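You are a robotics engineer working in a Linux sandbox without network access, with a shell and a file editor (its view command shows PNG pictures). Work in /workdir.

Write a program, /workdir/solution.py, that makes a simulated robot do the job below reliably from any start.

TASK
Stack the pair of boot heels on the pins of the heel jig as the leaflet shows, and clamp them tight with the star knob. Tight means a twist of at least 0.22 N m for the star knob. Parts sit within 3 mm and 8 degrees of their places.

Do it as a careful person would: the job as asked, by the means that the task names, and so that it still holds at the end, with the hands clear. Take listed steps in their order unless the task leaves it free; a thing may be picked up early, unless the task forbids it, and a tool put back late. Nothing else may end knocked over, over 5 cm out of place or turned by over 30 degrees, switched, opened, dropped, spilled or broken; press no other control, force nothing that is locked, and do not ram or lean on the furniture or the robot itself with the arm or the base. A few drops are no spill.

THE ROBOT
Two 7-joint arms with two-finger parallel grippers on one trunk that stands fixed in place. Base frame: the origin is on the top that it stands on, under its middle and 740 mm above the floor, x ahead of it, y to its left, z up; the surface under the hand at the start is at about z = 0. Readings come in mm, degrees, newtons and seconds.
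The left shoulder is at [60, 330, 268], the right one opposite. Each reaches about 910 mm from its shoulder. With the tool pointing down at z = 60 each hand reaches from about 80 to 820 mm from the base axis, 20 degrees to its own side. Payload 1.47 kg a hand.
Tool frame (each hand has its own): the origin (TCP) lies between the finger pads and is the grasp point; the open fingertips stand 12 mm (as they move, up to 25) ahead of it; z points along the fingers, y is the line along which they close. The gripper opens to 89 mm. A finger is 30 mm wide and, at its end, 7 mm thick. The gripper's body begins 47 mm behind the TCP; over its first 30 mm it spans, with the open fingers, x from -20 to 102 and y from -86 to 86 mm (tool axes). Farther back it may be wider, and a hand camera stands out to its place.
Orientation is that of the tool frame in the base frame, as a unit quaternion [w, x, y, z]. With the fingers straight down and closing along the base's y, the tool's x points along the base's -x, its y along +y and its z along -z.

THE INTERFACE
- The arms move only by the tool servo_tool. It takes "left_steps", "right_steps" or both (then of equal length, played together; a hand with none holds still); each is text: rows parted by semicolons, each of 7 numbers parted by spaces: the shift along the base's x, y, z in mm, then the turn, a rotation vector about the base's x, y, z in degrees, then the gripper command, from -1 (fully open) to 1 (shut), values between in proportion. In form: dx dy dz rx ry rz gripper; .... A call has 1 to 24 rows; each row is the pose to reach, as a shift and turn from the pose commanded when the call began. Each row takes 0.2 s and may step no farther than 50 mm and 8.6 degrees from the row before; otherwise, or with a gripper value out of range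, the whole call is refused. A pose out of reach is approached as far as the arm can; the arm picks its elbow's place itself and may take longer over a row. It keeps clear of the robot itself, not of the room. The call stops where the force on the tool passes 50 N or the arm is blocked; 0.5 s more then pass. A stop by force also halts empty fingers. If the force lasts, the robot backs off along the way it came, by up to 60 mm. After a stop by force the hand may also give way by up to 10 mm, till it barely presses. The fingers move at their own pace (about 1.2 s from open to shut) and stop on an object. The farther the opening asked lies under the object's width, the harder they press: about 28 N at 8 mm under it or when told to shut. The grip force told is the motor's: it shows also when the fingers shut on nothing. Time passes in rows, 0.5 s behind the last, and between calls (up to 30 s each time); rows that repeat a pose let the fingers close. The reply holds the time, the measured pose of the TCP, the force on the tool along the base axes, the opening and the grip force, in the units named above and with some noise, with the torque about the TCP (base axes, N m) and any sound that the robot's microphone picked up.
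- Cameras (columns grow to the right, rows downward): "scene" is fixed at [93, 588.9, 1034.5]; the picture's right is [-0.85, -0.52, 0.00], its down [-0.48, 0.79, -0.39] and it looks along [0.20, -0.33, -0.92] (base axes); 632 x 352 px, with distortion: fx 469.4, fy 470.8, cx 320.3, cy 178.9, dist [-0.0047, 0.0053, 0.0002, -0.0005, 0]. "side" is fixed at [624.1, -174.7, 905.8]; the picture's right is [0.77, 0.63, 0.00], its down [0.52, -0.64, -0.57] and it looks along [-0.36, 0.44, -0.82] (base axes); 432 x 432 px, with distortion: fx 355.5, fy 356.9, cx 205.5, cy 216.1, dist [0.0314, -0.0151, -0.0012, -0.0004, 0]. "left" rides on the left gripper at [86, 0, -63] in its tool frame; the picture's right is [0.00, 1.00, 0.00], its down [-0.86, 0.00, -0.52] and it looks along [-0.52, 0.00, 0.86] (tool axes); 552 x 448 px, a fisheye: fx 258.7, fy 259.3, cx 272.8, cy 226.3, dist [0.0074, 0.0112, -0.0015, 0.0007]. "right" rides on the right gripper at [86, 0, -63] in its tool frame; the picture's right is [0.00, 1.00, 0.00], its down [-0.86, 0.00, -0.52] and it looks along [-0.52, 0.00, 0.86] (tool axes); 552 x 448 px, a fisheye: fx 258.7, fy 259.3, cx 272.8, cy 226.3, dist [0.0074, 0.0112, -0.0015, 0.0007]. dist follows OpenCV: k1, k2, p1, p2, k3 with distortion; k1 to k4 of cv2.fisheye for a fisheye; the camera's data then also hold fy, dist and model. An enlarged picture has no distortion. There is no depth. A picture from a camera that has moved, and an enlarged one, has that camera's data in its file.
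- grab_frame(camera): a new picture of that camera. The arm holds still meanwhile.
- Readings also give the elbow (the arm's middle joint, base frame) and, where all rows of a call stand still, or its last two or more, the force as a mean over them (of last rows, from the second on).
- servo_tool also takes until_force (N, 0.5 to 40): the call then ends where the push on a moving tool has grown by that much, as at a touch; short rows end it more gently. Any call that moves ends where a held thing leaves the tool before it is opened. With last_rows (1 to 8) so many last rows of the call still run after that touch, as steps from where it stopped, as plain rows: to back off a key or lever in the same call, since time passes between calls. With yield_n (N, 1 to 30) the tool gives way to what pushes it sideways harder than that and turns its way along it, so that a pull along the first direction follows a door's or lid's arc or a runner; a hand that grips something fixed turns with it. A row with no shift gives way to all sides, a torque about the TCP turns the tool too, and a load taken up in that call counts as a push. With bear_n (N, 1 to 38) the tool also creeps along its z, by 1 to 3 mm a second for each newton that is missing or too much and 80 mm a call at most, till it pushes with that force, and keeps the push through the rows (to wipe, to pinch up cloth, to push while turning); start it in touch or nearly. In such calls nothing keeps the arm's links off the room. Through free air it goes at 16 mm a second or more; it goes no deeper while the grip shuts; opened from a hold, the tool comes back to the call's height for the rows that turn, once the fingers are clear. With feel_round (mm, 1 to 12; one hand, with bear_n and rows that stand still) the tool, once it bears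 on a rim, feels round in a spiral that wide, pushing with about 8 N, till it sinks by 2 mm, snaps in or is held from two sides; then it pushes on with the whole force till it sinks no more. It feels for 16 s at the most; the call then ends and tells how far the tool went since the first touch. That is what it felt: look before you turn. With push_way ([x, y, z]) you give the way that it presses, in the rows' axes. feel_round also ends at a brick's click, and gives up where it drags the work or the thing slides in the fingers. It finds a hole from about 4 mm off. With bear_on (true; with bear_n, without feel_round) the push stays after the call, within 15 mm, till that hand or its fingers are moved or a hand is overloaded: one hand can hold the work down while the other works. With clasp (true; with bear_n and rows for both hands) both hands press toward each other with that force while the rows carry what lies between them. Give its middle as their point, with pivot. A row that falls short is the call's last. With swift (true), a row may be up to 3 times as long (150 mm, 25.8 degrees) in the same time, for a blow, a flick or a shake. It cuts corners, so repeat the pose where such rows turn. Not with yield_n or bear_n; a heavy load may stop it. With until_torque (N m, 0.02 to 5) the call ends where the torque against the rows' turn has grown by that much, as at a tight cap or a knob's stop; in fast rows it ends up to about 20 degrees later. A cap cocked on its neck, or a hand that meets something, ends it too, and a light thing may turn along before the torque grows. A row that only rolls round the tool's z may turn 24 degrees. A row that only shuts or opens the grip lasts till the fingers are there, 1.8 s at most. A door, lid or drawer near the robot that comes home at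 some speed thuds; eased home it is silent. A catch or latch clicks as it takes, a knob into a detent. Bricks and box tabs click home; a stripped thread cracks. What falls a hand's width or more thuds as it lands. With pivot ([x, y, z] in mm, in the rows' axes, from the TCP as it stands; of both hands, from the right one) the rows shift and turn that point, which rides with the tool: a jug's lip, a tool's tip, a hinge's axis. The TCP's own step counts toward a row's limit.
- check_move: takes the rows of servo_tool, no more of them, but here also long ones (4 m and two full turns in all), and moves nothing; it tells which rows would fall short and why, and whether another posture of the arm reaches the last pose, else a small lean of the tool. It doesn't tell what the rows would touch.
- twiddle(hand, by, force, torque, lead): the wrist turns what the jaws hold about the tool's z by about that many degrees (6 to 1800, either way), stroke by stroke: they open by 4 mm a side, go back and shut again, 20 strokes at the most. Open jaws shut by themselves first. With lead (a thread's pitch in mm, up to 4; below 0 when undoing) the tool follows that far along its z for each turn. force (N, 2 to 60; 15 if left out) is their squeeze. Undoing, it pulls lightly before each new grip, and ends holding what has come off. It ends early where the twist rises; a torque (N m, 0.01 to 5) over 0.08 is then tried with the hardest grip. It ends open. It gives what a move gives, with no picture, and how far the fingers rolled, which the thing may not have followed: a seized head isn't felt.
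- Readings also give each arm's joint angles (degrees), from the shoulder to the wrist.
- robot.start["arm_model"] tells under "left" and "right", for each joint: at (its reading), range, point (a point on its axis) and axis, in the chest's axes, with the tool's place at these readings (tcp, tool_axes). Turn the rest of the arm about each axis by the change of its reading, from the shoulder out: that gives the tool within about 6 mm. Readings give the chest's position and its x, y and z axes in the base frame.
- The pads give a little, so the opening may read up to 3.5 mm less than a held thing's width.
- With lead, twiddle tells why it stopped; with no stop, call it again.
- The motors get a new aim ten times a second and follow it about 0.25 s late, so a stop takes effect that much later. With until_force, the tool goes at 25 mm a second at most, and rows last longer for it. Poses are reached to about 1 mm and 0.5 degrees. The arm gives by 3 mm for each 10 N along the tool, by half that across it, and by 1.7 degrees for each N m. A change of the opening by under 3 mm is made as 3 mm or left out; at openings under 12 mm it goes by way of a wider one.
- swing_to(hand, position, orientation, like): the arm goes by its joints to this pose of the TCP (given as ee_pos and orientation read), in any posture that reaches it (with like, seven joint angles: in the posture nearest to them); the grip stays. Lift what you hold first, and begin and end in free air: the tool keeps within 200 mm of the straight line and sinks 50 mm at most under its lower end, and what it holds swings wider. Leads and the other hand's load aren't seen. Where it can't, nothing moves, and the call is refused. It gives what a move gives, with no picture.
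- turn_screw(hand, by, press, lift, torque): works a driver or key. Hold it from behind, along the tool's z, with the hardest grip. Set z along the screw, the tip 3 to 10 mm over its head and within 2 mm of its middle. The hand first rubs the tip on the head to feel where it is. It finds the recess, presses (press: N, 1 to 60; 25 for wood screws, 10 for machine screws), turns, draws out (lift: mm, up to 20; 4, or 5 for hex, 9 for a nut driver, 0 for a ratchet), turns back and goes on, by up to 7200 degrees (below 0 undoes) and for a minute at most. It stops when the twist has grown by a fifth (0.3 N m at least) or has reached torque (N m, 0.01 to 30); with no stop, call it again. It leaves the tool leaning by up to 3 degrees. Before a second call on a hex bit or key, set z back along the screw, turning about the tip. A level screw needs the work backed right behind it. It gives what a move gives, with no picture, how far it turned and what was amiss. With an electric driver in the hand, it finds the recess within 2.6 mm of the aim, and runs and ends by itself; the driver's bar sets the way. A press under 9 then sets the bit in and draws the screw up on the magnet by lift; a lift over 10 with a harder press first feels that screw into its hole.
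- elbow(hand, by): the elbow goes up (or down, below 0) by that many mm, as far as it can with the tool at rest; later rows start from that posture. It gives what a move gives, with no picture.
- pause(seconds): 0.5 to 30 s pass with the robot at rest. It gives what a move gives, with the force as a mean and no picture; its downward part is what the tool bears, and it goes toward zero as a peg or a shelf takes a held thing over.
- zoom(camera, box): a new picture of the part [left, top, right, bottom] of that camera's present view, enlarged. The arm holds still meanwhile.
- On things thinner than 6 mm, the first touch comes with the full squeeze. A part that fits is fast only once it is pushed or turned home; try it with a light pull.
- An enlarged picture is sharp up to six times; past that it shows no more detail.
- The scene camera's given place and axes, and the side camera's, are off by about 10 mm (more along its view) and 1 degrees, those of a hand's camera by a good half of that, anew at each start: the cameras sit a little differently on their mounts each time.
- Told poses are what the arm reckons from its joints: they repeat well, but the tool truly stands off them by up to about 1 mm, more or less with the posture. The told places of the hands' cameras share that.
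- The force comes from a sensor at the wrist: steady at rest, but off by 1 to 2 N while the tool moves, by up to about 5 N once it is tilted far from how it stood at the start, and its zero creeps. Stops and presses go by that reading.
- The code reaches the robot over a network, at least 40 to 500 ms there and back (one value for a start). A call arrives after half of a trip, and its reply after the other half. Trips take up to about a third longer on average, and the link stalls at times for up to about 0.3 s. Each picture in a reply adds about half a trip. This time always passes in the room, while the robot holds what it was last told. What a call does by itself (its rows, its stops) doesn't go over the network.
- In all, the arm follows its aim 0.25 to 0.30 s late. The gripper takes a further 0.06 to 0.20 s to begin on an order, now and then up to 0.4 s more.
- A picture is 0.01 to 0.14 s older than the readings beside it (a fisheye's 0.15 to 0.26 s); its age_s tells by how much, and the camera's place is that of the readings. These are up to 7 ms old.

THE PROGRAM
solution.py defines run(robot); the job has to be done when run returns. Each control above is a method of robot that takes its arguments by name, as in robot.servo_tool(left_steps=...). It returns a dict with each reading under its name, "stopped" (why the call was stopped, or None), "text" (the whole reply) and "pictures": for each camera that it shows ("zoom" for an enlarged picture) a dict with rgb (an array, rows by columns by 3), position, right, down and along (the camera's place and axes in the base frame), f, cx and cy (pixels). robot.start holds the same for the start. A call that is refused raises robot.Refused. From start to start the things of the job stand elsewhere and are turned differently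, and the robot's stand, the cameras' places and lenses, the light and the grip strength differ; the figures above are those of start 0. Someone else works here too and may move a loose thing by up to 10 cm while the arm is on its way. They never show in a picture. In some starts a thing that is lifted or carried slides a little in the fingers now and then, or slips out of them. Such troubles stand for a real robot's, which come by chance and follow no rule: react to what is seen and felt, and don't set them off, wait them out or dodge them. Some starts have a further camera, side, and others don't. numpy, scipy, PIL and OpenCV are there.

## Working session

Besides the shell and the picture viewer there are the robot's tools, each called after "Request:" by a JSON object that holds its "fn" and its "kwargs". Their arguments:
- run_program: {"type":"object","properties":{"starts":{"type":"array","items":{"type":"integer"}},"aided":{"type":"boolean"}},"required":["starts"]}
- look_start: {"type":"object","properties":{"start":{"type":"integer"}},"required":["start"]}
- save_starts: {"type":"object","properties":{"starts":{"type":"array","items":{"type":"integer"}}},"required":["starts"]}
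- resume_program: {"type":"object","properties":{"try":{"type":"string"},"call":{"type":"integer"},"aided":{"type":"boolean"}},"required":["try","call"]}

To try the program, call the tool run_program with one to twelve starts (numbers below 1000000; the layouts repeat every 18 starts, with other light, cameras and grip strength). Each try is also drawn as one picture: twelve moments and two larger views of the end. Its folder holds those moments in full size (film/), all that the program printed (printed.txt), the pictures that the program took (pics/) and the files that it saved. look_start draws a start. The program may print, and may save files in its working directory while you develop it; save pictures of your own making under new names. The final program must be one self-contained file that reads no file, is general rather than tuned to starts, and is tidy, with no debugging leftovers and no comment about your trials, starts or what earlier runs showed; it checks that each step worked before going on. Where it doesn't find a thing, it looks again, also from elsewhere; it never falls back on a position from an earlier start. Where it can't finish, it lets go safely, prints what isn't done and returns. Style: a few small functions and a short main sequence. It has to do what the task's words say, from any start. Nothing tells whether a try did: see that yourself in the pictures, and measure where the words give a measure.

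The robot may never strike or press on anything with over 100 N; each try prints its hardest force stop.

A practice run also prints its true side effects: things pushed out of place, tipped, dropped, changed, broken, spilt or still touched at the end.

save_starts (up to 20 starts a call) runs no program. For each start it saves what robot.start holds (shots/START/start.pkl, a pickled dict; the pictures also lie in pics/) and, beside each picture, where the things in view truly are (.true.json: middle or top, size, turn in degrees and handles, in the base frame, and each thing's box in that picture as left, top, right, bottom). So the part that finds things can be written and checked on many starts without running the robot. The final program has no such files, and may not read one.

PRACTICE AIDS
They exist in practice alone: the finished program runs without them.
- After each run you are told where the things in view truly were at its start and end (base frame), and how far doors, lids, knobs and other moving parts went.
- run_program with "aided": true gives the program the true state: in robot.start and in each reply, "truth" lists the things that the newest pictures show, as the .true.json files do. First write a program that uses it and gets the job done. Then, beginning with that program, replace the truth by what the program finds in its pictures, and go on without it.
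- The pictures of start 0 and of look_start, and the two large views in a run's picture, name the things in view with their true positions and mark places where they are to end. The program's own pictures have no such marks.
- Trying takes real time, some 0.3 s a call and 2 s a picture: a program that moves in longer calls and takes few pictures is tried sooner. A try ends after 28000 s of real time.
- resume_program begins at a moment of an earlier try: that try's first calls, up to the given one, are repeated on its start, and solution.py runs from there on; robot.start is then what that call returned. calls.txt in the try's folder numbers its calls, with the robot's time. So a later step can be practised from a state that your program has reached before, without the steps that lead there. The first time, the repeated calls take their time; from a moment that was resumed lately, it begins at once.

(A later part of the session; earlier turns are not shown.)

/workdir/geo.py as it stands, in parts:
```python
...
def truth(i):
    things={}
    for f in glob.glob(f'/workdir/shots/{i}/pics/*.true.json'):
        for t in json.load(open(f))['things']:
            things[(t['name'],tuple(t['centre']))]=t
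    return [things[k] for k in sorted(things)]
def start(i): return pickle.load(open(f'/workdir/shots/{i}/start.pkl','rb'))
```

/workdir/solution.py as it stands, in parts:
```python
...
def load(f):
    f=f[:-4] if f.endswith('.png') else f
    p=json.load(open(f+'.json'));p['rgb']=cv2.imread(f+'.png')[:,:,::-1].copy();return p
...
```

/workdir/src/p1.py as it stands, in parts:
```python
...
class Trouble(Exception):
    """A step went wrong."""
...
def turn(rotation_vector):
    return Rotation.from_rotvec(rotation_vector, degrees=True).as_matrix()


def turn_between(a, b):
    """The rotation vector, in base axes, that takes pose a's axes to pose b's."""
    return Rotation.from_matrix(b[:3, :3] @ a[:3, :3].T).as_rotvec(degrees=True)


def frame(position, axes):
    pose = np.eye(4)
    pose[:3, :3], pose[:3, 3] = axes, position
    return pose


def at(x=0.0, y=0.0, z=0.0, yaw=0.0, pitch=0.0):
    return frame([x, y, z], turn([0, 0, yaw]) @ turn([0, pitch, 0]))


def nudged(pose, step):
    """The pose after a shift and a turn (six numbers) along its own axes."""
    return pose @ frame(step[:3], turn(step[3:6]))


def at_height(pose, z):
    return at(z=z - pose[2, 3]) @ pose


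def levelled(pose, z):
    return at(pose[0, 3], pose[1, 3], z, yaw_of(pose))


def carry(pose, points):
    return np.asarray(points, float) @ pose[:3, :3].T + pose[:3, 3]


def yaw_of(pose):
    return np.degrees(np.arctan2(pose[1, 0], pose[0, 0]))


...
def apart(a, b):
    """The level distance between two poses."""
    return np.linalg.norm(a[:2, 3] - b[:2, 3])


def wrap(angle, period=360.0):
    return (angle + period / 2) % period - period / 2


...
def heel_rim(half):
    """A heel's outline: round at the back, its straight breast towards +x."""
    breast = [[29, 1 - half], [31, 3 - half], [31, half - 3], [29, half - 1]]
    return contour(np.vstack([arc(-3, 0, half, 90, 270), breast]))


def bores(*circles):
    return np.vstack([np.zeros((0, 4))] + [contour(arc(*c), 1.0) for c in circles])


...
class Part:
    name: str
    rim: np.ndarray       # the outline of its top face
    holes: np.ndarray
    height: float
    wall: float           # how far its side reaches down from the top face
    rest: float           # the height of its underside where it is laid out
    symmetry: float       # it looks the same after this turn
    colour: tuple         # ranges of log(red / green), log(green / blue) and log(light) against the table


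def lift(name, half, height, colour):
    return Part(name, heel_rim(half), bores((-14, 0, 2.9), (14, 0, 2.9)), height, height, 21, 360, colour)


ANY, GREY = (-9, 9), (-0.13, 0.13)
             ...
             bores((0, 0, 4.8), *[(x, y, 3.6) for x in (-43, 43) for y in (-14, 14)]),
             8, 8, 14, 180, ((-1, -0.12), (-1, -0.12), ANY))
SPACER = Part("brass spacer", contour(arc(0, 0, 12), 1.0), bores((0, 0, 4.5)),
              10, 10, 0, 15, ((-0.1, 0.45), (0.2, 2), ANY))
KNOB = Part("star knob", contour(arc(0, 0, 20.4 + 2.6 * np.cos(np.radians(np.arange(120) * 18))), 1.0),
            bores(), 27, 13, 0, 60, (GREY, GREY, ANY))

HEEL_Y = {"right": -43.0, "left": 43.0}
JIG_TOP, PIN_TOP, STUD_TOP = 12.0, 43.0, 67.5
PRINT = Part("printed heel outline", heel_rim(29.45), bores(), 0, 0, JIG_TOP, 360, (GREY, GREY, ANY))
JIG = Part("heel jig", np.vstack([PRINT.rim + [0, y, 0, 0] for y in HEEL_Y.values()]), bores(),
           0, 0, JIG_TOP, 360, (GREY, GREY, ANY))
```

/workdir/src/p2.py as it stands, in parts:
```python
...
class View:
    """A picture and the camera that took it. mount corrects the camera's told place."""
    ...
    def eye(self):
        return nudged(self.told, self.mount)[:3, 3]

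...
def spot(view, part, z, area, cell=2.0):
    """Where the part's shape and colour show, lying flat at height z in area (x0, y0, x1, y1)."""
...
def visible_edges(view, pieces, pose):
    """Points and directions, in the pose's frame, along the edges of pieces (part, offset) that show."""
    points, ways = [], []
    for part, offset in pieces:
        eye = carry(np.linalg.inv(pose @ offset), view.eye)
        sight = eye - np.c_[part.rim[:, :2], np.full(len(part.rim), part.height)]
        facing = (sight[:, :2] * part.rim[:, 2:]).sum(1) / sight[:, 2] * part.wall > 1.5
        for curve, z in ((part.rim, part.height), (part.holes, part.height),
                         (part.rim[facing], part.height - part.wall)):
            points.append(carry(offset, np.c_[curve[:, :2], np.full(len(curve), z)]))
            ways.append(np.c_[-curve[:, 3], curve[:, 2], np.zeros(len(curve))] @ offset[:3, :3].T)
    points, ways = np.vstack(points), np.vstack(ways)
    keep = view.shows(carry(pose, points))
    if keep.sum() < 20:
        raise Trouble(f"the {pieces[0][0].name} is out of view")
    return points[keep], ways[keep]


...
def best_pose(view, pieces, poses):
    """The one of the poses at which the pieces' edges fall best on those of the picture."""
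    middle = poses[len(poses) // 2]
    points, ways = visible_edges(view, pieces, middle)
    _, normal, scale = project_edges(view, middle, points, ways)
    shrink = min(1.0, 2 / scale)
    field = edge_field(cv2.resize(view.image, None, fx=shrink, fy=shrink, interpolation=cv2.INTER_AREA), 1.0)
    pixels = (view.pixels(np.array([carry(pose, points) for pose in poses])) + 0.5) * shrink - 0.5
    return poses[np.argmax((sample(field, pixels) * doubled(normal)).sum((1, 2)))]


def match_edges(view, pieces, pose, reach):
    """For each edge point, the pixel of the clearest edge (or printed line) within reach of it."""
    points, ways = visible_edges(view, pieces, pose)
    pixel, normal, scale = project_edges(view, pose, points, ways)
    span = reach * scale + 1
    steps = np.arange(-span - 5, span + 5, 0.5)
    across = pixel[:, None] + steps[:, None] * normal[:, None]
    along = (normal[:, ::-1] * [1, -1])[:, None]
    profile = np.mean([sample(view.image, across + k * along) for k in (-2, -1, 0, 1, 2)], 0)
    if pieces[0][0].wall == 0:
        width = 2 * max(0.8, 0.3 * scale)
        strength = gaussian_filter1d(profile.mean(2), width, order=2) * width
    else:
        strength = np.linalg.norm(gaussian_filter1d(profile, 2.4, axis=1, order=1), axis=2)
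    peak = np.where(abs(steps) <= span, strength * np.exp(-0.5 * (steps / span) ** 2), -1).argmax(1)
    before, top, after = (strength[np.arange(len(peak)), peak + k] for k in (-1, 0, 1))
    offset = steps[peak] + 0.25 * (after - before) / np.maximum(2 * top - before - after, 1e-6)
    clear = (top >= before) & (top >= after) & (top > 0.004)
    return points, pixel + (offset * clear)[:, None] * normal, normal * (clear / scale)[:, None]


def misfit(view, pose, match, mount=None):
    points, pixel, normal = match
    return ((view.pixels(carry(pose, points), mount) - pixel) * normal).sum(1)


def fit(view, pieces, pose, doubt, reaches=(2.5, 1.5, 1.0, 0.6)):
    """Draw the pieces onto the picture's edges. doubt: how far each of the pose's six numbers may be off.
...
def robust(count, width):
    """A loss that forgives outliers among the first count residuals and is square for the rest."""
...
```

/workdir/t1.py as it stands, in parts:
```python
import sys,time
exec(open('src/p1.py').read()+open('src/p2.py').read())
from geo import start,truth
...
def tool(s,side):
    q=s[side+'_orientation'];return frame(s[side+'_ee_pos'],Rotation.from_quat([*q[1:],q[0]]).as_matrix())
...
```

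View /workdir/start0/pics/000_scene.png

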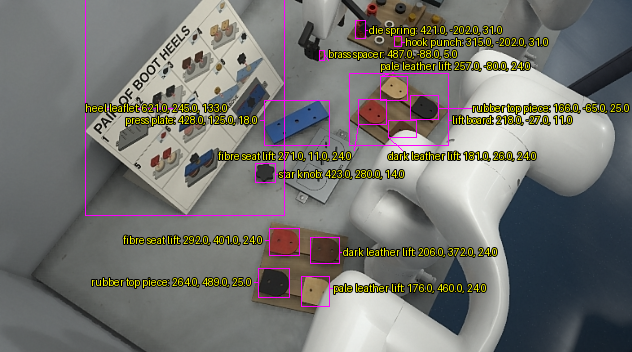

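View /workdir/start0/pics/000_right.png

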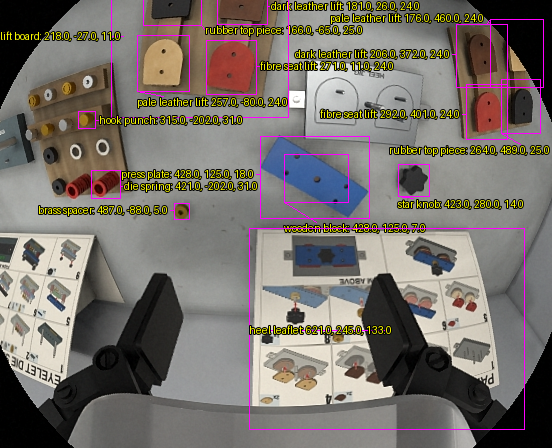

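```bash
cd /workdir && python -c "
from geo import *
ab={'brass spacer':'sp','star knob':'kn','press plate':'pl','heel jig':'JIG','rubber top piece':'R','dark leather lift':'D','pale leather lift':'P','fibre seat lift':'F','heel leaflet':'LF'}
for i in range(18):
    s=start(i);T=truth(i)
    print(i,'L',np.round(s['left_ee_pos']).astype(int).tolist(),'el',np.round(s['left_elbow']).astype(int).tolist(),'j7',s['left_joint angles'][6],'R',np.round(s['right_ee_pos']).astype(int).tolist(),s['right_joint angles'][6])
    print('   ',' '.join('%s(%d,%d,%d)'%(ab[t['name']],*t['centre'][:2],(t['yaw']+270)%360-180) for t in T if t['name'] in ab))
"
```

```text
0 L [66, 624, 368] el [39, 206, 538] j7 94.3 R [387, 62, 296] -129.5
    sp(487,-88,160) D(181,26,-9) D(206,372,21) F(271,11,-12) F(292,401,18) LF(621,245,-1) P(176,460,18) P(257,-80,-9) pl(428,125,-30) R(166,-65,-6) R(264,489,15) kn(423,280,22)
1 L [69, 730, 294] el [56, 304, 565] j7 91.8 R [389, 38, 304] -131.7
    sp(224,394,176) D(162,509,-9) D(238,110,8) F(252,490,-12) F(328,123,5) P(181,599,-12) P(342,32,8) pl(394,430,21) R(251,19,11) R(272,580,-15) kn(547,51,-93)
2 L [371, 383, 320] el [-21, 219, 532] j7 154.4 R [388, -56, 332] -140.8
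    sp(116,-107,-69) D(157,127,-6) D(252,-239,5) F(248,113,-9) F(343,-231,2) LF(574,-60,2) P(171,218,-9) P(351,-322,5) pl(381,13,22) R(260,-331,8) R(263,203,-12) kn(136,-26,-35)
3 L [384, 374, 354] el [3, 197, 528] j7 151.5 R [462, 9, 317] -138.8
    sp(434,-108,-165) D(200,-208,-2) D(289,203,25) F(291,-212,-5) F(374,237,22) LF(581,39,2) P(254,288,22) P(288,-304,-2) pl(421,41,4) R(196,-300,1) R(340,322,19) kn(386,-171,-91)
4 L [332, 368, 357] el [-38, 183, 508] j7 150.2 R [461, -29, 362] -142.5
    sp(164,-178,33) D(221,182,-5) D(269,-230,-9) F(312,169,-8) F(360,-244,-12) LF(549,-103,0) P(234,273,-8) P(346,-335,-9) pl(387,-35,2) R(256,-321,-6) R(326,260,-11) kn(117,58,117)
5 L [432, 473, 299] el [63, 258, 557] j7 147.5 R [390, 38, 293] -131.7
    sp(507,-156,-55) D(164,-116,5) D(217,252,6) F(256,-108,2) F(308,258,3) LF(619,105,-1) P(211,344,3) P(264,-200,5) pl(427,119,-22) R(173,-207,8) R(303,350,0) kn(357,-55,-147)
6 L [364, 331, 349] el [-42, 221, 526] j7 162.1 R [380, -95, 358] -142.0
    sp(418,-119,48) D(156,134,7) D(214,-226,-15) F(247,141,4) F(303,-249,-18) LF(569,-96,-1) P(149,226,4) P(280,-338,-15) pl(370,2,26) R(191,-315,-12) R(241,232,1) kn(407,-199,105)
7 L [355, 543, 372] el [21, 285, 560] j7 142.1 R [463, 4, 352] -139.0
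    sp(187,-22,99) D(205,301,16) D(313,-104,24) F(294,322,13) F(396,-66,21) LF(616,104,-2) P(184,390,13) P(434,-150,24) pl(430,147,9) R(274,412,10) R(351,-188,27) kn(443,311,-66)
8 L [439, 411, 335] el [27, 299, 562] j7 164.2 R [389, -39, 291] -139.0
    sp(401,-263,-127) D(212,131,1) D(226,-237,0) F(303,127,-2) F(318,-237,-3) LF(582,-60,0) P(215,223,-2) P(319,-329,0) pl(406,-27,-3) R(227,-329,3) R(307,219,-5) kn(142,11,119)
9 L [367, 400, 355] el [127, 97, 440] j7 121.0 R [319, -23, 371] -134.9
    sp(90,181,172) D(250,-171,-11) D(319,223,3) F(339,-189,-14) F(410,222,0) LF(612,-63,-3) P(319,314,0) P(322,-279,-11) pl(416,82,5) R(232,-262,-8) R(411,314,-3) kn(455,-52,158)
10 L [427, 386, 301] el [30, 226, 545] j7 154.8 R [517, 13, 296] -139.3
    sp(496,-56,-111) D(268,208,28) D(329,-206,13) F(351,247,25) F(418,-185,10) LF(626,-20,0) P(229,291,25) P(439,-275,13) pl(436,33,-2) R(312,330,22) R(350,-296,16) kn(91,-201,32)
11 L [332, 507, 352] el [3, 240, 546] j7 139.7 R [385, 73, 334] -128.6
    sp(126,201,24) D(208,-22,-29) D(359,311,-3) F(288,-67,-32) F(450,302,-6) LF(632,90,0) P(243,-147,-29) P(368,403,-6) pl(437,154,-6) R(163,-102,-26) R(460,394,-9) kn(466,-26,-6)
12 L [378, 266, 312] el [-19, 420, 540] j7 -156.7 R [506, -101, 276] -151.3
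    sp(535,-247,-77) D(265,-182,-5) D(280,179,6) F(357,-190,-8) F(372,184,3) LF(596,37,-3) P(275,270,3) P(349,-281,-5) pl(421,26,4) R(258,-274,-2) R(367,276,0) kn(475,-322,-54)
13 L [388, 454, 330] el [30, 225, 545] j7 144.7 R [317, 47, 370] -124.5
    sp(194,-64,140) D(215,-166,3) D(224,238,5) F(307,-161,0) F(316,241,2) LF(575,8,3) P(221,330,2) P(312,-253,3) pl(373,78,-5) R(220,-257,6) R(313,333,-1) kn(384,-48,34)
14 L [388, 252, 311] el [-25, 363, 551] j7 -164.7 R [445, -128, 273] -149.9
    sp(92,-52,-48) D(140,98,17) D(251,-248,-1) F(229,120,14) F(342,-250,-4) LF(579,-90,2) P(118,187,14) P(340,-342,-1) pl(367,-29,1) R(207,210,11) R(249,-340,2) kn(369,-148,104)
15 L [411, 434, 358] el [12, 289, 559] j7 159.3 R [387, 60, 354] -129.5
    sp(420,191,154) D(216,221,-8) D(303,-187,-7) F(306,204,-11) F(394,-199,-10) LF(618,15,3) P(234,311,-11) P(382,-290,-7) pl(446,-38,-20) R(291,-278,-4) R(324,294,-14) kn(209,46,-50)
16 L [328, 380, 374] el [-35, 189, 512] j7 149.3 R [463, 1, 310] -139.6
    sp(242,-103,161) D(188,220,-26) D(233,-214,10) F(269,176,-29) F(323,-198,7) LF(618,-29,-3) P(232,300,-29) P(339,-289,10) pl(442,108,-6) R(249,-305,13) R(313,256,-32) kn(438,-132,104)
17 L [416, 335, 294] el [14, 190, 527] j7 155.9 R [462, -24, 344] -141.9
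    sp(140,-84,98) D(217,156,14) D(248,-214,9) F(306,173,11) F(339,-200,6) LF(626,-29,-1) P(199,246,11) P(353,-291,9) pl(438,4,-20) R(262,-305,12) R(290,264,8) kn(465,-134,135)
```

```bash
cd /workdir && python - <<'EOF'
import re
p=open('src/p1.py').read()
p=p.replace('''    colour: tuple         # ranges of log(red / green), log(green / blue) and log(light) against the table
''','''    colour: tuple         # ranges of log(red / green), log(green / blue) and log(light) against the table
    width: float = 0.0    # between the fingers
    grip_x: float = 0.0   # where along its x the fingers take it
    grip_z: float = 0.0   # how far down they reach
''')
p=p.replace('''    return Part(name, heel_rim(half), bores((-14, 0, 2.9), (14, 0, 2.9)), height, height, 21, 360, colour)''',
'''    """A layer of the heel. It is taken close to its breast, where the fingers pass the jig's stud."""
    return Part(name, heel_rim(half), bores((-14, 0, 2.9), (14, 0, 2.9)), height, height, 21, 360, colour,
                width=2 * half - 1, grip_x=22.5, grip_z=-4)''')
p=p.replace("((-1, -0.12), (-1, -0.12), ANY))","((-1, -0.12), (-1, -0.12), ANY), width=52, grip_z=0)")
p=p.replace("((-0.1, 0.45), (0.2, 2), ANY))","((-0.1, 0.45), (0.2, 2), ANY), width=24, grip_z=1.5)")
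p=p.replace("27, 13, 0, 60, (GREY, GREY, ANY))","27, 13, 0, 60, (GREY, GREY, ANY), width=40.5, grip_z=11)")
p=p.replace('''def nudged(pose, step):''','''def pointing_down(x, y, z, heading, tilt=0.0):
    """A pose of the tool. The hand's camera stands out towards the heading, and a tilt leans it that way."""
    return at(x, y, z, heading, tilt) @ np.diag([1.0, -1, -1, 1])


def nudged(pose, step):''')
open('src/p1.py','w').write(p)
p=open('src/p2.py').read()
p=p.replace("    points, ways = [], []\n","    points, ways, printed = [], [], []\n")
p=p.replace('''np.zeros(len(curve))] @ offset[:3, :3].T)
    points, ways = np.vstack(points), np.vstack(ways)''','''np.zeros(len(curve))] @ offset[:3, :3].T)
            printed += [part.wall == 0] * len(curve)
    points, ways = np.vstack(points), np.vstack(ways)''')
p=p.replace("    return points[keep], ways[keep]\n","    return points[keep], ways[keep], np.array(printed)[keep]\n")
p=p.replace("    points, ways = visible_edges(view, pieces, middle)","    points, ways, _ = visible_edges(view, pieces, middle)")
p=p.replace("    points, ways = visible_edges(view, pieces, pose)","    points, ways, printed = visible_edges(view, pieces, pose)")
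p=p.replace('''    if pieces[0][0].wall == 0:
        width = 2 * max(0.8, 0.3 * scale)
        strength = gaussian_filter1d(profile.mean(2), width, order=2) * width
    else:
        strength = np.linalg.norm(gaussian_filter1d(profile, 2.4, axis=1, order=1), axis=2)
''','''    width = max(1.6, 0.6 * scale)
    strength = np.where(printed[:, None], gaussian_filter1d(profile.mean(2), width, order=2) * width,
                        np.linalg.norm(gaussian_filter1d(profile, 2.4, axis=1, order=1), axis=2))
''')
open('src/p2.py','w').write(p)
EOF
cat > src/p3.py <<'EOF'


# ---------------------------------------------------------------- moving

FULL_OPENING = 88.9
CRUISE = 118.0    # the TCP's height on the way: what it holds then clears the stud


def gap(a, b):
    """How far two poses of the tool differ; a degree counts as 2 mm."""
    return max(np.linalg.norm(a[:3, 3] - b[:3, 3]), 2 * np.linalg.norm(turn_between(a, b)))


class Hand:
    """An arm with its gripper and its camera."""

    def __init__(self, robot, side):
        self.robot, self.side = robot, side
        self.shoulder = np.add(robot.start["arm_model"][side]["point"][0], robot.start["chest position"])
        self.mount = np.zeros(6)    # the camera's error, found by calibrate
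        self.jig = None             # the jig's pose as this arm reckons it
        self.fence = np.inf         # beyond this x stands the leaflet: there the hand only goes to and fro
        self.grip = -1.0
        self.read(robot.start)
        self.first_view = View(robot.start["pictures"][side], self.mount, self.pose, self.opening)

    def read(self, reply):
        w, x, y, z = reply[f"{self.side}_orientation"]
        self.pose = frame(reply[f"{self.side}_ee_pos"], Rotation.from_quat([x, y, z, w]).as_matrix())
        self.opening = reply[f"{self.side}_grip_width"]
        self.moment = np.array(reply[f"{self.side}_moment"])
        return reply

    def look(self, points=None):
        """The camera's whole picture, or an enlarged one round the points."""
        if points is None:
            picture = self.read(self.robot.grab_frame(camera=self.side))["pictures"][self.side]
        else:
            pixels = self.first_view.pixels(carry(self.first_view.tool @ np.linalg.inv(self.pose), points))
            size = np.array(self.first_view.image.shape[1::-1])
            half = np.clip(np.ptp(pixels, axis=0).max() / 2, 46, size.min() / 2 - 1)
            middle = np.clip((pixels.min(0) + pixels.max(0)) / 2, half, size - half)
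            box = [int(v) for v in (*(middle - half), *(middle + half))]
            picture = self.read(self.robot.zoom(camera=self.side, box=box))["pictures"]["zoom"]
        return View(picture, self.mount, self.pose, self.opening)

    def bearing(self, pose):
        x, y = pose[:2, 3] - self.shoulder[:2]
        return np.degrees(np.arctan2(y, x))

    def radius(self, pose):
        return np.linalg.norm(pose[:2, 3] - self.shoulder[:2])

    def roll(self, pose):
        """How far the wrist's last joint stands from the middle of its range at this pose."""
        return wrap(yaw_of(pose) - self.bearing(pose))

    def kept_within(self, pose, nearest, farthest=np.inf):
        radius = self.radius(pose)
        return at(*(pose[:2, 3] - self.shoulder[:2]) * (np.clip(radius, nearest, farthest) / radius - 1)) @ pose

    def reaches(self, pose):
        """Whether the arm, neither folded up nor stretched, takes this pose."""
        line = carry(pose, [0, 0, -247]) - self.shoulder
        along = line @ pose[:3, 2]
        return 150 < np.hypot(along, np.sqrt(line @ line - along ** 2) - 76) < 630 and abs(self.roll(pose)) < 160

    def route(self, start, goal, step=40.0):
        """Poses on the straight way, but round the shoulder, and turning the way that the wrist can."""
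        spin = self.roll(goal) - self.roll(start) + self.bearing(goal) - self.bearing(start)
        lean, shift = turn_between(at(yaw=spin) @ start, goal), goal[:3, 3] - start[:3, 3]
        count = int(max(np.linalg.norm(shift) / step, (abs(spin) + np.linalg.norm(lean)) / 7.5)) + 1
        nearest = min(230, self.radius(start), self.radius(goal))
        return [self.kept_within(frame(start[:3, 3] + t * shift, turn(t * lean) @ turn([0, 0, t * spin])
                                       @ start[:3, :3]), nearest) for t in np.arange(1, count + 1) / count]

    def rows(self, poses):
        steps = [(*(pose[:3, 3] - self.pose[:3, 3]), *turn_between(self.pose, pose), self.grip) for pose in poses]
        return {f"{self.side}_steps": ";".join(" ".join(f"{v:.3f}" for v in step) for step in steps)}

    def play(self, poses, **options):
        """Go through the poses; tells why the arm stopped, if it did."""
        return self.read(self.robot.servo_tool(**self.rows(poses), **options))["stopped"]

    def go(self, goal, within=2.0):
        """Move through free air."""
        for _ in range(4):
            if gap(self.pose, goal) < within:
                return
            poses = self.route(self.pose, goal, step=32)[:22]
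            stopped = self.play(poses + poses[-1:])
            if stopped:
                raise Trouble(f"the {self.side} arm stopped: {stopped}")
        if gap(self.pose, goal) > 2:
            raise Trouble(f"the {self.side} arm fell short")

    def feel(self, goal, force):
        """Move slowly till the goal or a touch; tells how much of the way is left."""
        self.play(self.route(self.pose, goal, step=4)[:24], until_force=force)
        return np.linalg.norm(self.pose[:3, 3] - goal[:3, 3])

    def set_opening(self, opening):
        self.grip = float(np.clip(1 - 2 * opening / FULL_OPENING, -1, 1))
        self.play([self.pose] * 2)

    def waypoints(self, goal):
        """Up, back behind the fence, across, and forward to above the goal."""
        up, over = (at_height(pose, max(pose[2, 3], CRUISE)) for pose in (self.pose, goal))
        return [up, *(at(x=min(0, self.fence - pose[0, 3])) @ pose for pose in (up, over)), over]

    def travel(self, goal):
        for pose in self.waypoints(goal):
            self.go(pose)

    def can_get_to(self, goal):
        stops = [self.pose, *self.waypoints(goal), goal]
        poses = [pose for a, b in zip(stops, stops[1:]) if gap(a, b) > 2 for pose in self.route(a, b)[::-4][::-1]]
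        return "short" not in self.robot.check_move(**self.rows(poses[-24:] or [goal]))["text"]

    def park(self):
        self.travel(pointing_down(self.shoulder[0] + 300, self.shoulder[1], 520, 0))
EOF
cat > src/p4.py <<'EOF'


# ---------------------------------------------------------------- finding things

SURVEY = {"left": ((330, 90), (330, -90)), "right": ((-330, -90), (-330, 90), (-100, 90), (130, 90), (130, -60))}


class Bench:
    """The hands and what is known of the work."""

    def __init__(self, robot):
        self.hands = [Hand(robot, "right"), Hand(robot, "left")]
        self.views, self.surveys = [], 0
        self.jig = None
        self.tops = {y: (PRINT, at(0, y, JIG_TOP)) for y in HEEL_Y.values()}    # what lies uppermost on the jig

    def clear_for(self, hand):
        for other in self.hands:
            if other is not hand:
                other.park()


def survey(bench):
    """Take pictures all over the table, each time from other places."""
    x = (330, 290, 370)[bench.surveys % 3]
    bench.views, bench.surveys = [], bench.surveys + 1
    for hand in bench.hands[::-1]:
        bench.clear_for(hand)
        for y, heading in SURVEY[hand.side]:
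            hand.travel(hand.kept_within(pointing_down(x, y, 290, heading), 260, 620))
            bench.views.append(hand.look())


def candidates(views, part, z):
    """The places where two views agree that the part lies at height z, the surest first."""
    seen = [s for view in views for s in spot(view, part, z, (40, view.eye[1] - 400, 620, view.eye[1] + 400))[:8]]
    seen.sort(key=lambda s: -s.score)
    agreed = []
    while seen:
        group = [s for s in seen if apart(s.pose, seen[0].pose) < 18]
        seen = [s for s in seen if apart(s.pose, group[0].pose) >= 18]
        if len(group) > 1:
            agreed.append(group[0]._replace(score=(group[0].score + group[1].score) / 2))
    return sorted(agreed, key=lambda s: -s.score)


def extent(pieces, pose, margin):
    """Points round the pieces, to frame a picture."""
    return np.vstack([carry(pose @ offset, np.c_[part.rim[:, :2] + margin * part.rim[:, 2:], [z] * len(part.rim)])
                      for part, offset in pieces for z in (0, part.height)])


def calibrate(bench, hand, jig):
    """Find the camera's error and the jig's pose together, from views of the jig all round."""
    pieces, sightings = list(bench.tops.values()), []
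    guesses = [jig @ at(x, y, yaw=yaw) for yaw in range(-4, 5, 2) for x in range(-16, 17) for y in range(-16, 17)]
    for heading, z, back in ((0, 200, 0), (75, 140, 20), (-75, 140, 20), (0, 120, 15)):
        hand.travel(hand.kept_within(pointing_down(*jig[:2, 3], z, heading) @ at(x=-back), 240, 680))
        view = hand.look(extent(pieces, jig, 20))
        sightings.append(fit(view, pieces, best_pose(view, pieces, guesses), (5, 5, 5, 1, 1, 2)))
        if sightings[-1].score < 0.45:
            raise Trouble("the heel jig does not show clearly")
    matches = [match_edges(s.view, pieces, s.pose, 0.6) for s in sightings]

    def misfits(v):
        edges = [misfit(s.view, jig @ at(v[6], v[7], yaw=v[8]), m, v[:6]) for s, m in zip(sightings, matches)]
        return np.concatenate([*edges, v[:6] * [0.05, 0.05, 0.05, 0.4, 0.4, 0.4]])

    found = least_squares(misfits, np.zeros(9)).x
    found = least_squares(misfits, found, loss=robust(sum(len(m[0]) for m in matches), 0.15))
    if np.median(abs(found.fun)) > 0.3:
        raise Trouble("the views of the heel jig do not agree")
    hand.mount[:], hand.jig = found.x[:6], jig @ at(*found.x[6:8], yaw=found.x[8])
EOF
cat > src/collect.py <<'EOF'


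import pickle, time
def run(robot):
    np.set_printoptions(precision=2, suppress=True, linewidth=200)
    bench = Bench(robot)
    t0 = time.time()
    survey(bench)
    pickle.dump([(v.lens, v.tool, v.opening, 'left' if v.mount is bench.hands[1].mount else 'right') for v in bench.views], open('survey.pkl', 'wb'))
    c = candidates(bench.views, JIG, JIG_TOP)
    print('jig', [(round(s.score, 2), s.pose[:2, 3], round(yaw_of(s.pose))) for s in c[:4]], time.time() - t0)
    hand = bench.hands[0]
    log = []
    look = hand.look
    def logged(p=None):
        v = look(p); log.append((v.lens, v.tool, v.opening)); return v
    hand.look = logged
    try:
        calibrate(bench, hand, c[0].pose)
        print('mount', hand.mount, 'jig', hand.jig[:3, 3], yaw_of(hand.jig))
    except Trouble as t:
        print(t)
    pickle.dump((log, hand.mount, hand.jig, c[0].pose), open('cal.pkl', 'wb'))
EOF
cat src/p1.py src/p2.py src/p3.py src/p4.py src/collect.py > solution.py && python -c "import solution"
```

```text
(no output)
```

Request:
{"fn": "run_program", "kwargs": {"starts": [3]}}

```text
start 3: the program crashed; ended at 10 s after 4 calls; force stops 0; side effects: none; picture: runs/006_start3/film.png
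truly, at the start (base frame, mm): rubber top piece middle [340.0, 322.0, 25.0], turned -71.0 degrees; rubber top piece middle [196.0, -300.0, 25.0], turned -89.0 degrees; dark leather lift middle [289.0, 203.0, 24.0], turned -65.0 degrees; dark leather lift middle [200.0, -208.0, 24.0], turned -92.0 degrees; pale leather lift middle [254.0, 288.0, 24.0], turned -68.0 degrees; pale leather lift middle [288.0, -304.0, 24.0], turned -92.0 degrees; fibre seat lift middle [374.0, 237.0, 24.0], turned -68.0 degrees; fibre seat lift middle [291.0, -212.0, 24.0], turned -95.0 degrees; press plate middle [421.0, 41.0, 18.0], turned -86.0 degrees; brass spacer middle [434.0, -108.0, 5.0], turned 105.0 degrees; star knob middle [386.0, -171.0, 14.0], turned 179.0 degrees; heel leaflet middle [581.0, 39.0, 133.0], turned -88.0 degrees; wooden block middle [421.0, 41.0, 7.0], turned -86.0 degrees; lift board middle [314.0, 262.0, 11.0], turned -68.0 degrees
truly, at the end (base frame, mm): rubber top piece middle [340.0, 322.0, 25.0], turned -71.0 degrees; rubber top piece middle [196.0, -300.0, 25.0], turned -89.0 degrees; dark leather lift middle [289.0, 203.0, 24.0], turned -65.0 degrees; dark leather lift middle [200.0, -208.0, 24.0], turned -92.0 degrees; pale leather lift middle [254.0, 288.0, 24.0], turned -68.0 degrees; pale leather lift middle [288.0, -304.0, 24.0], turned -92.0 degrees; fibre seat lift middle [374.0, 237.0, 24.0], turned -68.0 degrees; fibre seat lift middle [291.0, -212.0, 24.0], turned -95.0 degrees; press plate middle [421.0, 41.0, 18.0], turned -86.0 degrees; brass spacer middle [434.0, -108.0, 5.0], turned 105.0 degrees; star knob middle [386.0, -171.0, 14.0], turned 179.0 degrees; lift board middle [314.0, 262.0, 11.0], turned -68.0 degrees; wooden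 block middle [421.0, 41.0, 7.0], turned -86.0 degrees; heel leaflet middle [581.0, 39.0, 133.0], turned -88.0 degrees
Traceback (most recent call last):
  File "solution.py", line 561, in run
    survey(bench)
    ~~~~~~^^^^^^^
  File "solution.py", line 511, in survey
    bench.views.append(hand.look())
                       ~~~~~~~~~^^
  File "solution.py", line 396, in look
    picture = self.read(self.robot.grab_frame(camera=self.side))["pictures"][self.side]
              ~~~~~~~~~^^^^^^^^^^^^^^^^^^^^^^^^^^^^^^^^^^^^^^^^^
  File "solution.py", line 387, in read
    w, x, y, z = reply[f"{self.side}_orientation"]
                 ~~~~~^^^^^^^^^^^^^^^^^^^^^^^^^^^^
KeyError: 'left_orientation'
```

```bash
cd /workdir && sed -i 's/picture = self.read(self.robot.grab_frame(camera=self.side))\["pictures"\]/picture = self.robot.grab_frame(camera=self.side)["pictures"]/; s/picture = self.read(self.robot.zoom(camera=self.side, box=box))\["pictures"\]/picture = self.robot.zoom(camera=self.side, box=box)["pictures"]/' src/p3.py && cat src/p1.py src/p2.py src/p3.py src/p4.py src/collect.py > solution.py && python -c "import solution" && cat runs/006_start3/calls.txt | cut -c1-200; python -c "
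import pickle
L=pickle.load(open('runs/003_start3/log.pkl','rb'))
print({k:v for k,v in L[1][2].items() if k!='rgb'}); print({k:v for k,v in L[1][3].items() if k!='text'}); print(L[1][3]['text'])"
```

```text
1 5.2 s servo_tool
2 6.7 s servo_tool
3 10.0 s servo_tool
4 10.1 s grab_frame
{'position': array([243.5,  -7.9, 193. ]), 'right': array([-9.0e-04,  1.0e+00, -1.2e-03]), 'down': array([0.8562, 0.0013, 0.5167]), 'along': array([ 5.167e-01, -6.000e-04, -8.562e-01]), 'f': 956.8, 'cx': -4.4, 'cy': 539.3, 'age_s': 0.218}
{'stopped': None, 'time_s': 4.3, 'left_ee_pos': [384.1, 373.7, 353.8], 'left_orientation': [0.001, 0.001, 1.0, 0.0], 'left_ft_force': [0.2, -0.1, -0.1], 'left_mean force': [-0.09, -0.02, 0.04], 'left_moment': [0.02, 0.02, 0.0], 'left_grip_width': 88.8, 'left_grasp_force': 0.0, 'left_joint angles': [-55.5, -37.1, 32.8, 122.6, 19.2, 89.7, 151.5], 'left_elbow': [3.0, 197.1, 528.1], 'right_ee_pos': [330.2, -8.6, 130.2], 'right_orientation': [0.0, -0.001, 1.0, -0.001], 'right_ft_force': [-0.1, 0.0, -0.2], 'right_mean force': [0.36, 0.25, -0.48], 'right_moment': [0.0, -0.01, 0.0], 'right_grip_width': 88.8, 'right_grasp_force': 0.0, 'right_joint angles': [35.5, -1.4, 14.5, 135.9, 0.4, 45.5, -130.4], 'right_elbow': [88.0, -293.9, 561.9], "right joints allow a turn about the tool's z of": [300.0, -40.0], 'chest position': [-0.1, 0.1, 268.1], 'chest axes': [[1.0, 0.0, 0.0], [0.0, 1.0, 0.0], [0.0, 0.0, 1.0]]}
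time_s: 4.3
left_ee_pos: [384.1, 373.7, 353.8]
left_orientation: [0.001, 0.001, 1.0, 0.0]
left_ft_force: [0.2, -0.1, -0.1]
left_mean force: [-0.09, -0.02, 0.04]
left_moment: [0.02, 0.02, 0.0]
left_grip_width: 88.8
left_grasp_force: 0.0
left_joint angles: [-55.5, -37.1, 32.8, 122.6, 19.2, 89.7, 151.5]
left_elbow: [3.0, 197.1, 528.1]
right_ee_pos: [330.2, -8.6, 130.2]
right_orientation: [0.0, -0.001, 1.0, -0.001]
right_ft_force: [-0.1, 0.0, -0.2]
right_mean force: [0.36, 0.25, -0.48]
right_moment: [0.0, -0.01, 0.0]
right_grip_width: 88.8
right_grasp_force: 0.0
right_joint angles: [35.5, -1.4, 14.5, 135.9, 0.4, 45.5, -130.4]
right_elbow: [88.0, -293.9, 561.9]
right joints allow a turn about the tool's z of: [300.0, -40.0]
chest position: [-0.1, 0.1, 268.1]
chest axes: [[1.0, 0.0, 0.0], [0.0, 1.0, 0.0], [0.0, 0.0, 1.0]]
```

Request:
{"fn": "run_program", "kwargs": {"starts": [3]}}

```text
start 3: the program ran to its end; ended at 60 s after 27 calls; force stops 0; side effects: none; picture: runs/007_start3/film.png
truly, at the start (base frame, mm): rubber top piece middle [340.0, 322.0, 25.0], turned -71.0 degrees; rubber top piece middle [196.0, -300.0, 25.0], turned -89.0 degrees; dark leather lift middle [289.0, 203.0, 24.0], turned -65.0 degrees; dark leather lift middle [200.0, -208.0, 24.0], turned -92.0 degrees; pale leather lift middle [254.0, 288.0, 24.0], turned -68.0 degrees; pale leather lift middle [288.0, -304.0, 24.0], turned -92.0 degrees; fibre seat lift middle [374.0, 237.0, 24.0], turned -68.0 degrees; fibre seat lift middle [291.0, -212.0, 24.0], turned -95.0 degrees; press plate middle [421.0, 41.0, 18.0], turned -86.0 degrees; brass spacer middle [434.0, -108.0, 5.0], turned 105.0 degrees; star knob middle [386.0, -171.0, 14.0], turned 179.0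 degrees; heel leaflet middle [581.0, 39.0, 133.0], turned -88.0 degrees; wooden block middle [421.0, 41.0, 7.0], turned -86.0 degrees; lift board middle [314.0, 262.0, 11.0], turned -68.0 degrees
truly, at the end (base frame, mm): rubber top piece middle [340.0, 322.0, 25.0], turned -71.0 degrees; rubber top piece middle [196.0, -300.0, 25.0], turned -89.0 degrees; dark leather lift middle [289.0, 203.0, 24.0], turned -65.0 degrees; dark leather lift middle [200.0, -208.0, 24.0], turned -92.0 degrees; pale leather lift middle [254.0, 288.0, 24.0], turned -68.0 degrees; pale leather lift middle [288.0, -304.0, 24.0], turned -92.0 degrees; fibre seat lift middle [374.0, 237.0, 24.0], turned -68.0 degrees; fibre seat lift middle [291.0, -212.0, 24.0], turned -95.0 degrees; press plate middle [421.0, 41.0, 18.0], turned -86.0 degrees; brass spacer middle [434.0, -108.0, 5.0], turned 105.0 degrees; star knob middle [386.0, -171.0, 14.0], turned 179.0 degrees; wooden block middle [421.0, 41.0, 7.0], turned -86.0 degrees; lift board middle [243.0, -256.0, 11.0], turned -92.0 degrees; heel leaflet middle [581.0, 39.0, 133.0], turned -88.0 degrees; lift board middle [314.0, 262.0, 11.0], turned -68.0 degrees; hook punch middle [315.0, -402.0, 31.0], turned 90.0 degrees
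jig [(np.float32(0.68), array([310. ,  -8.5]), 0), (np.float32(0.49), array([384. , 202.2]), 19), (np.float32(0.49), array([ 190. , -342.2]), -6), (np.float32(0.43), array([236. , 338.4]), 21)] 37.54707717895508
mount [-1.43  9.67 -9.13  0.24  0.39  1.23] jig [317.27  -9.6   12.  ] -0.328414147830844
```

```bash
cd /workdir && python - <<'EOF'
p=open('src/p4.py').read()
p=p.replace('''    for heading, z, back in ((0, 200, 0), (75, 140, 20), (-75, 140, 20), (0, 120, 15)):
        hand.travel(hand.kept_within(pointing_down(*jig[:2, 3], z, heading) @ at(x=-back), 240, 680))
''','''    for x, y, z, heading in ((0, 0, 200, 0), (0, -30, 150, 75), (0, 55, 125, 0), (0, -55, 125, 0), (0, 30, 150, -75)):
        hand.travel(hand.kept_within(jig @ pointing_down(x, y, z, heading), 240, 690))
''')
open('src/p4.py','w').write(p)
p=open('src/collect.py').read()
p=p.replace("calibrate(bench, hand, c[0].pose)","calibrate(bench, hand, levelled(c[0].pose, 0))")
p=p.replace("(round(s.score, 2)","(round(float(s.score), 2)")
open('src/collect.py','w').write(p)
EOF
cat src/p1.py src/p2.py src/p3.py src/p4.py src/collect.py > solution.py && python -c "import solution"
```

```text
(no output)
```

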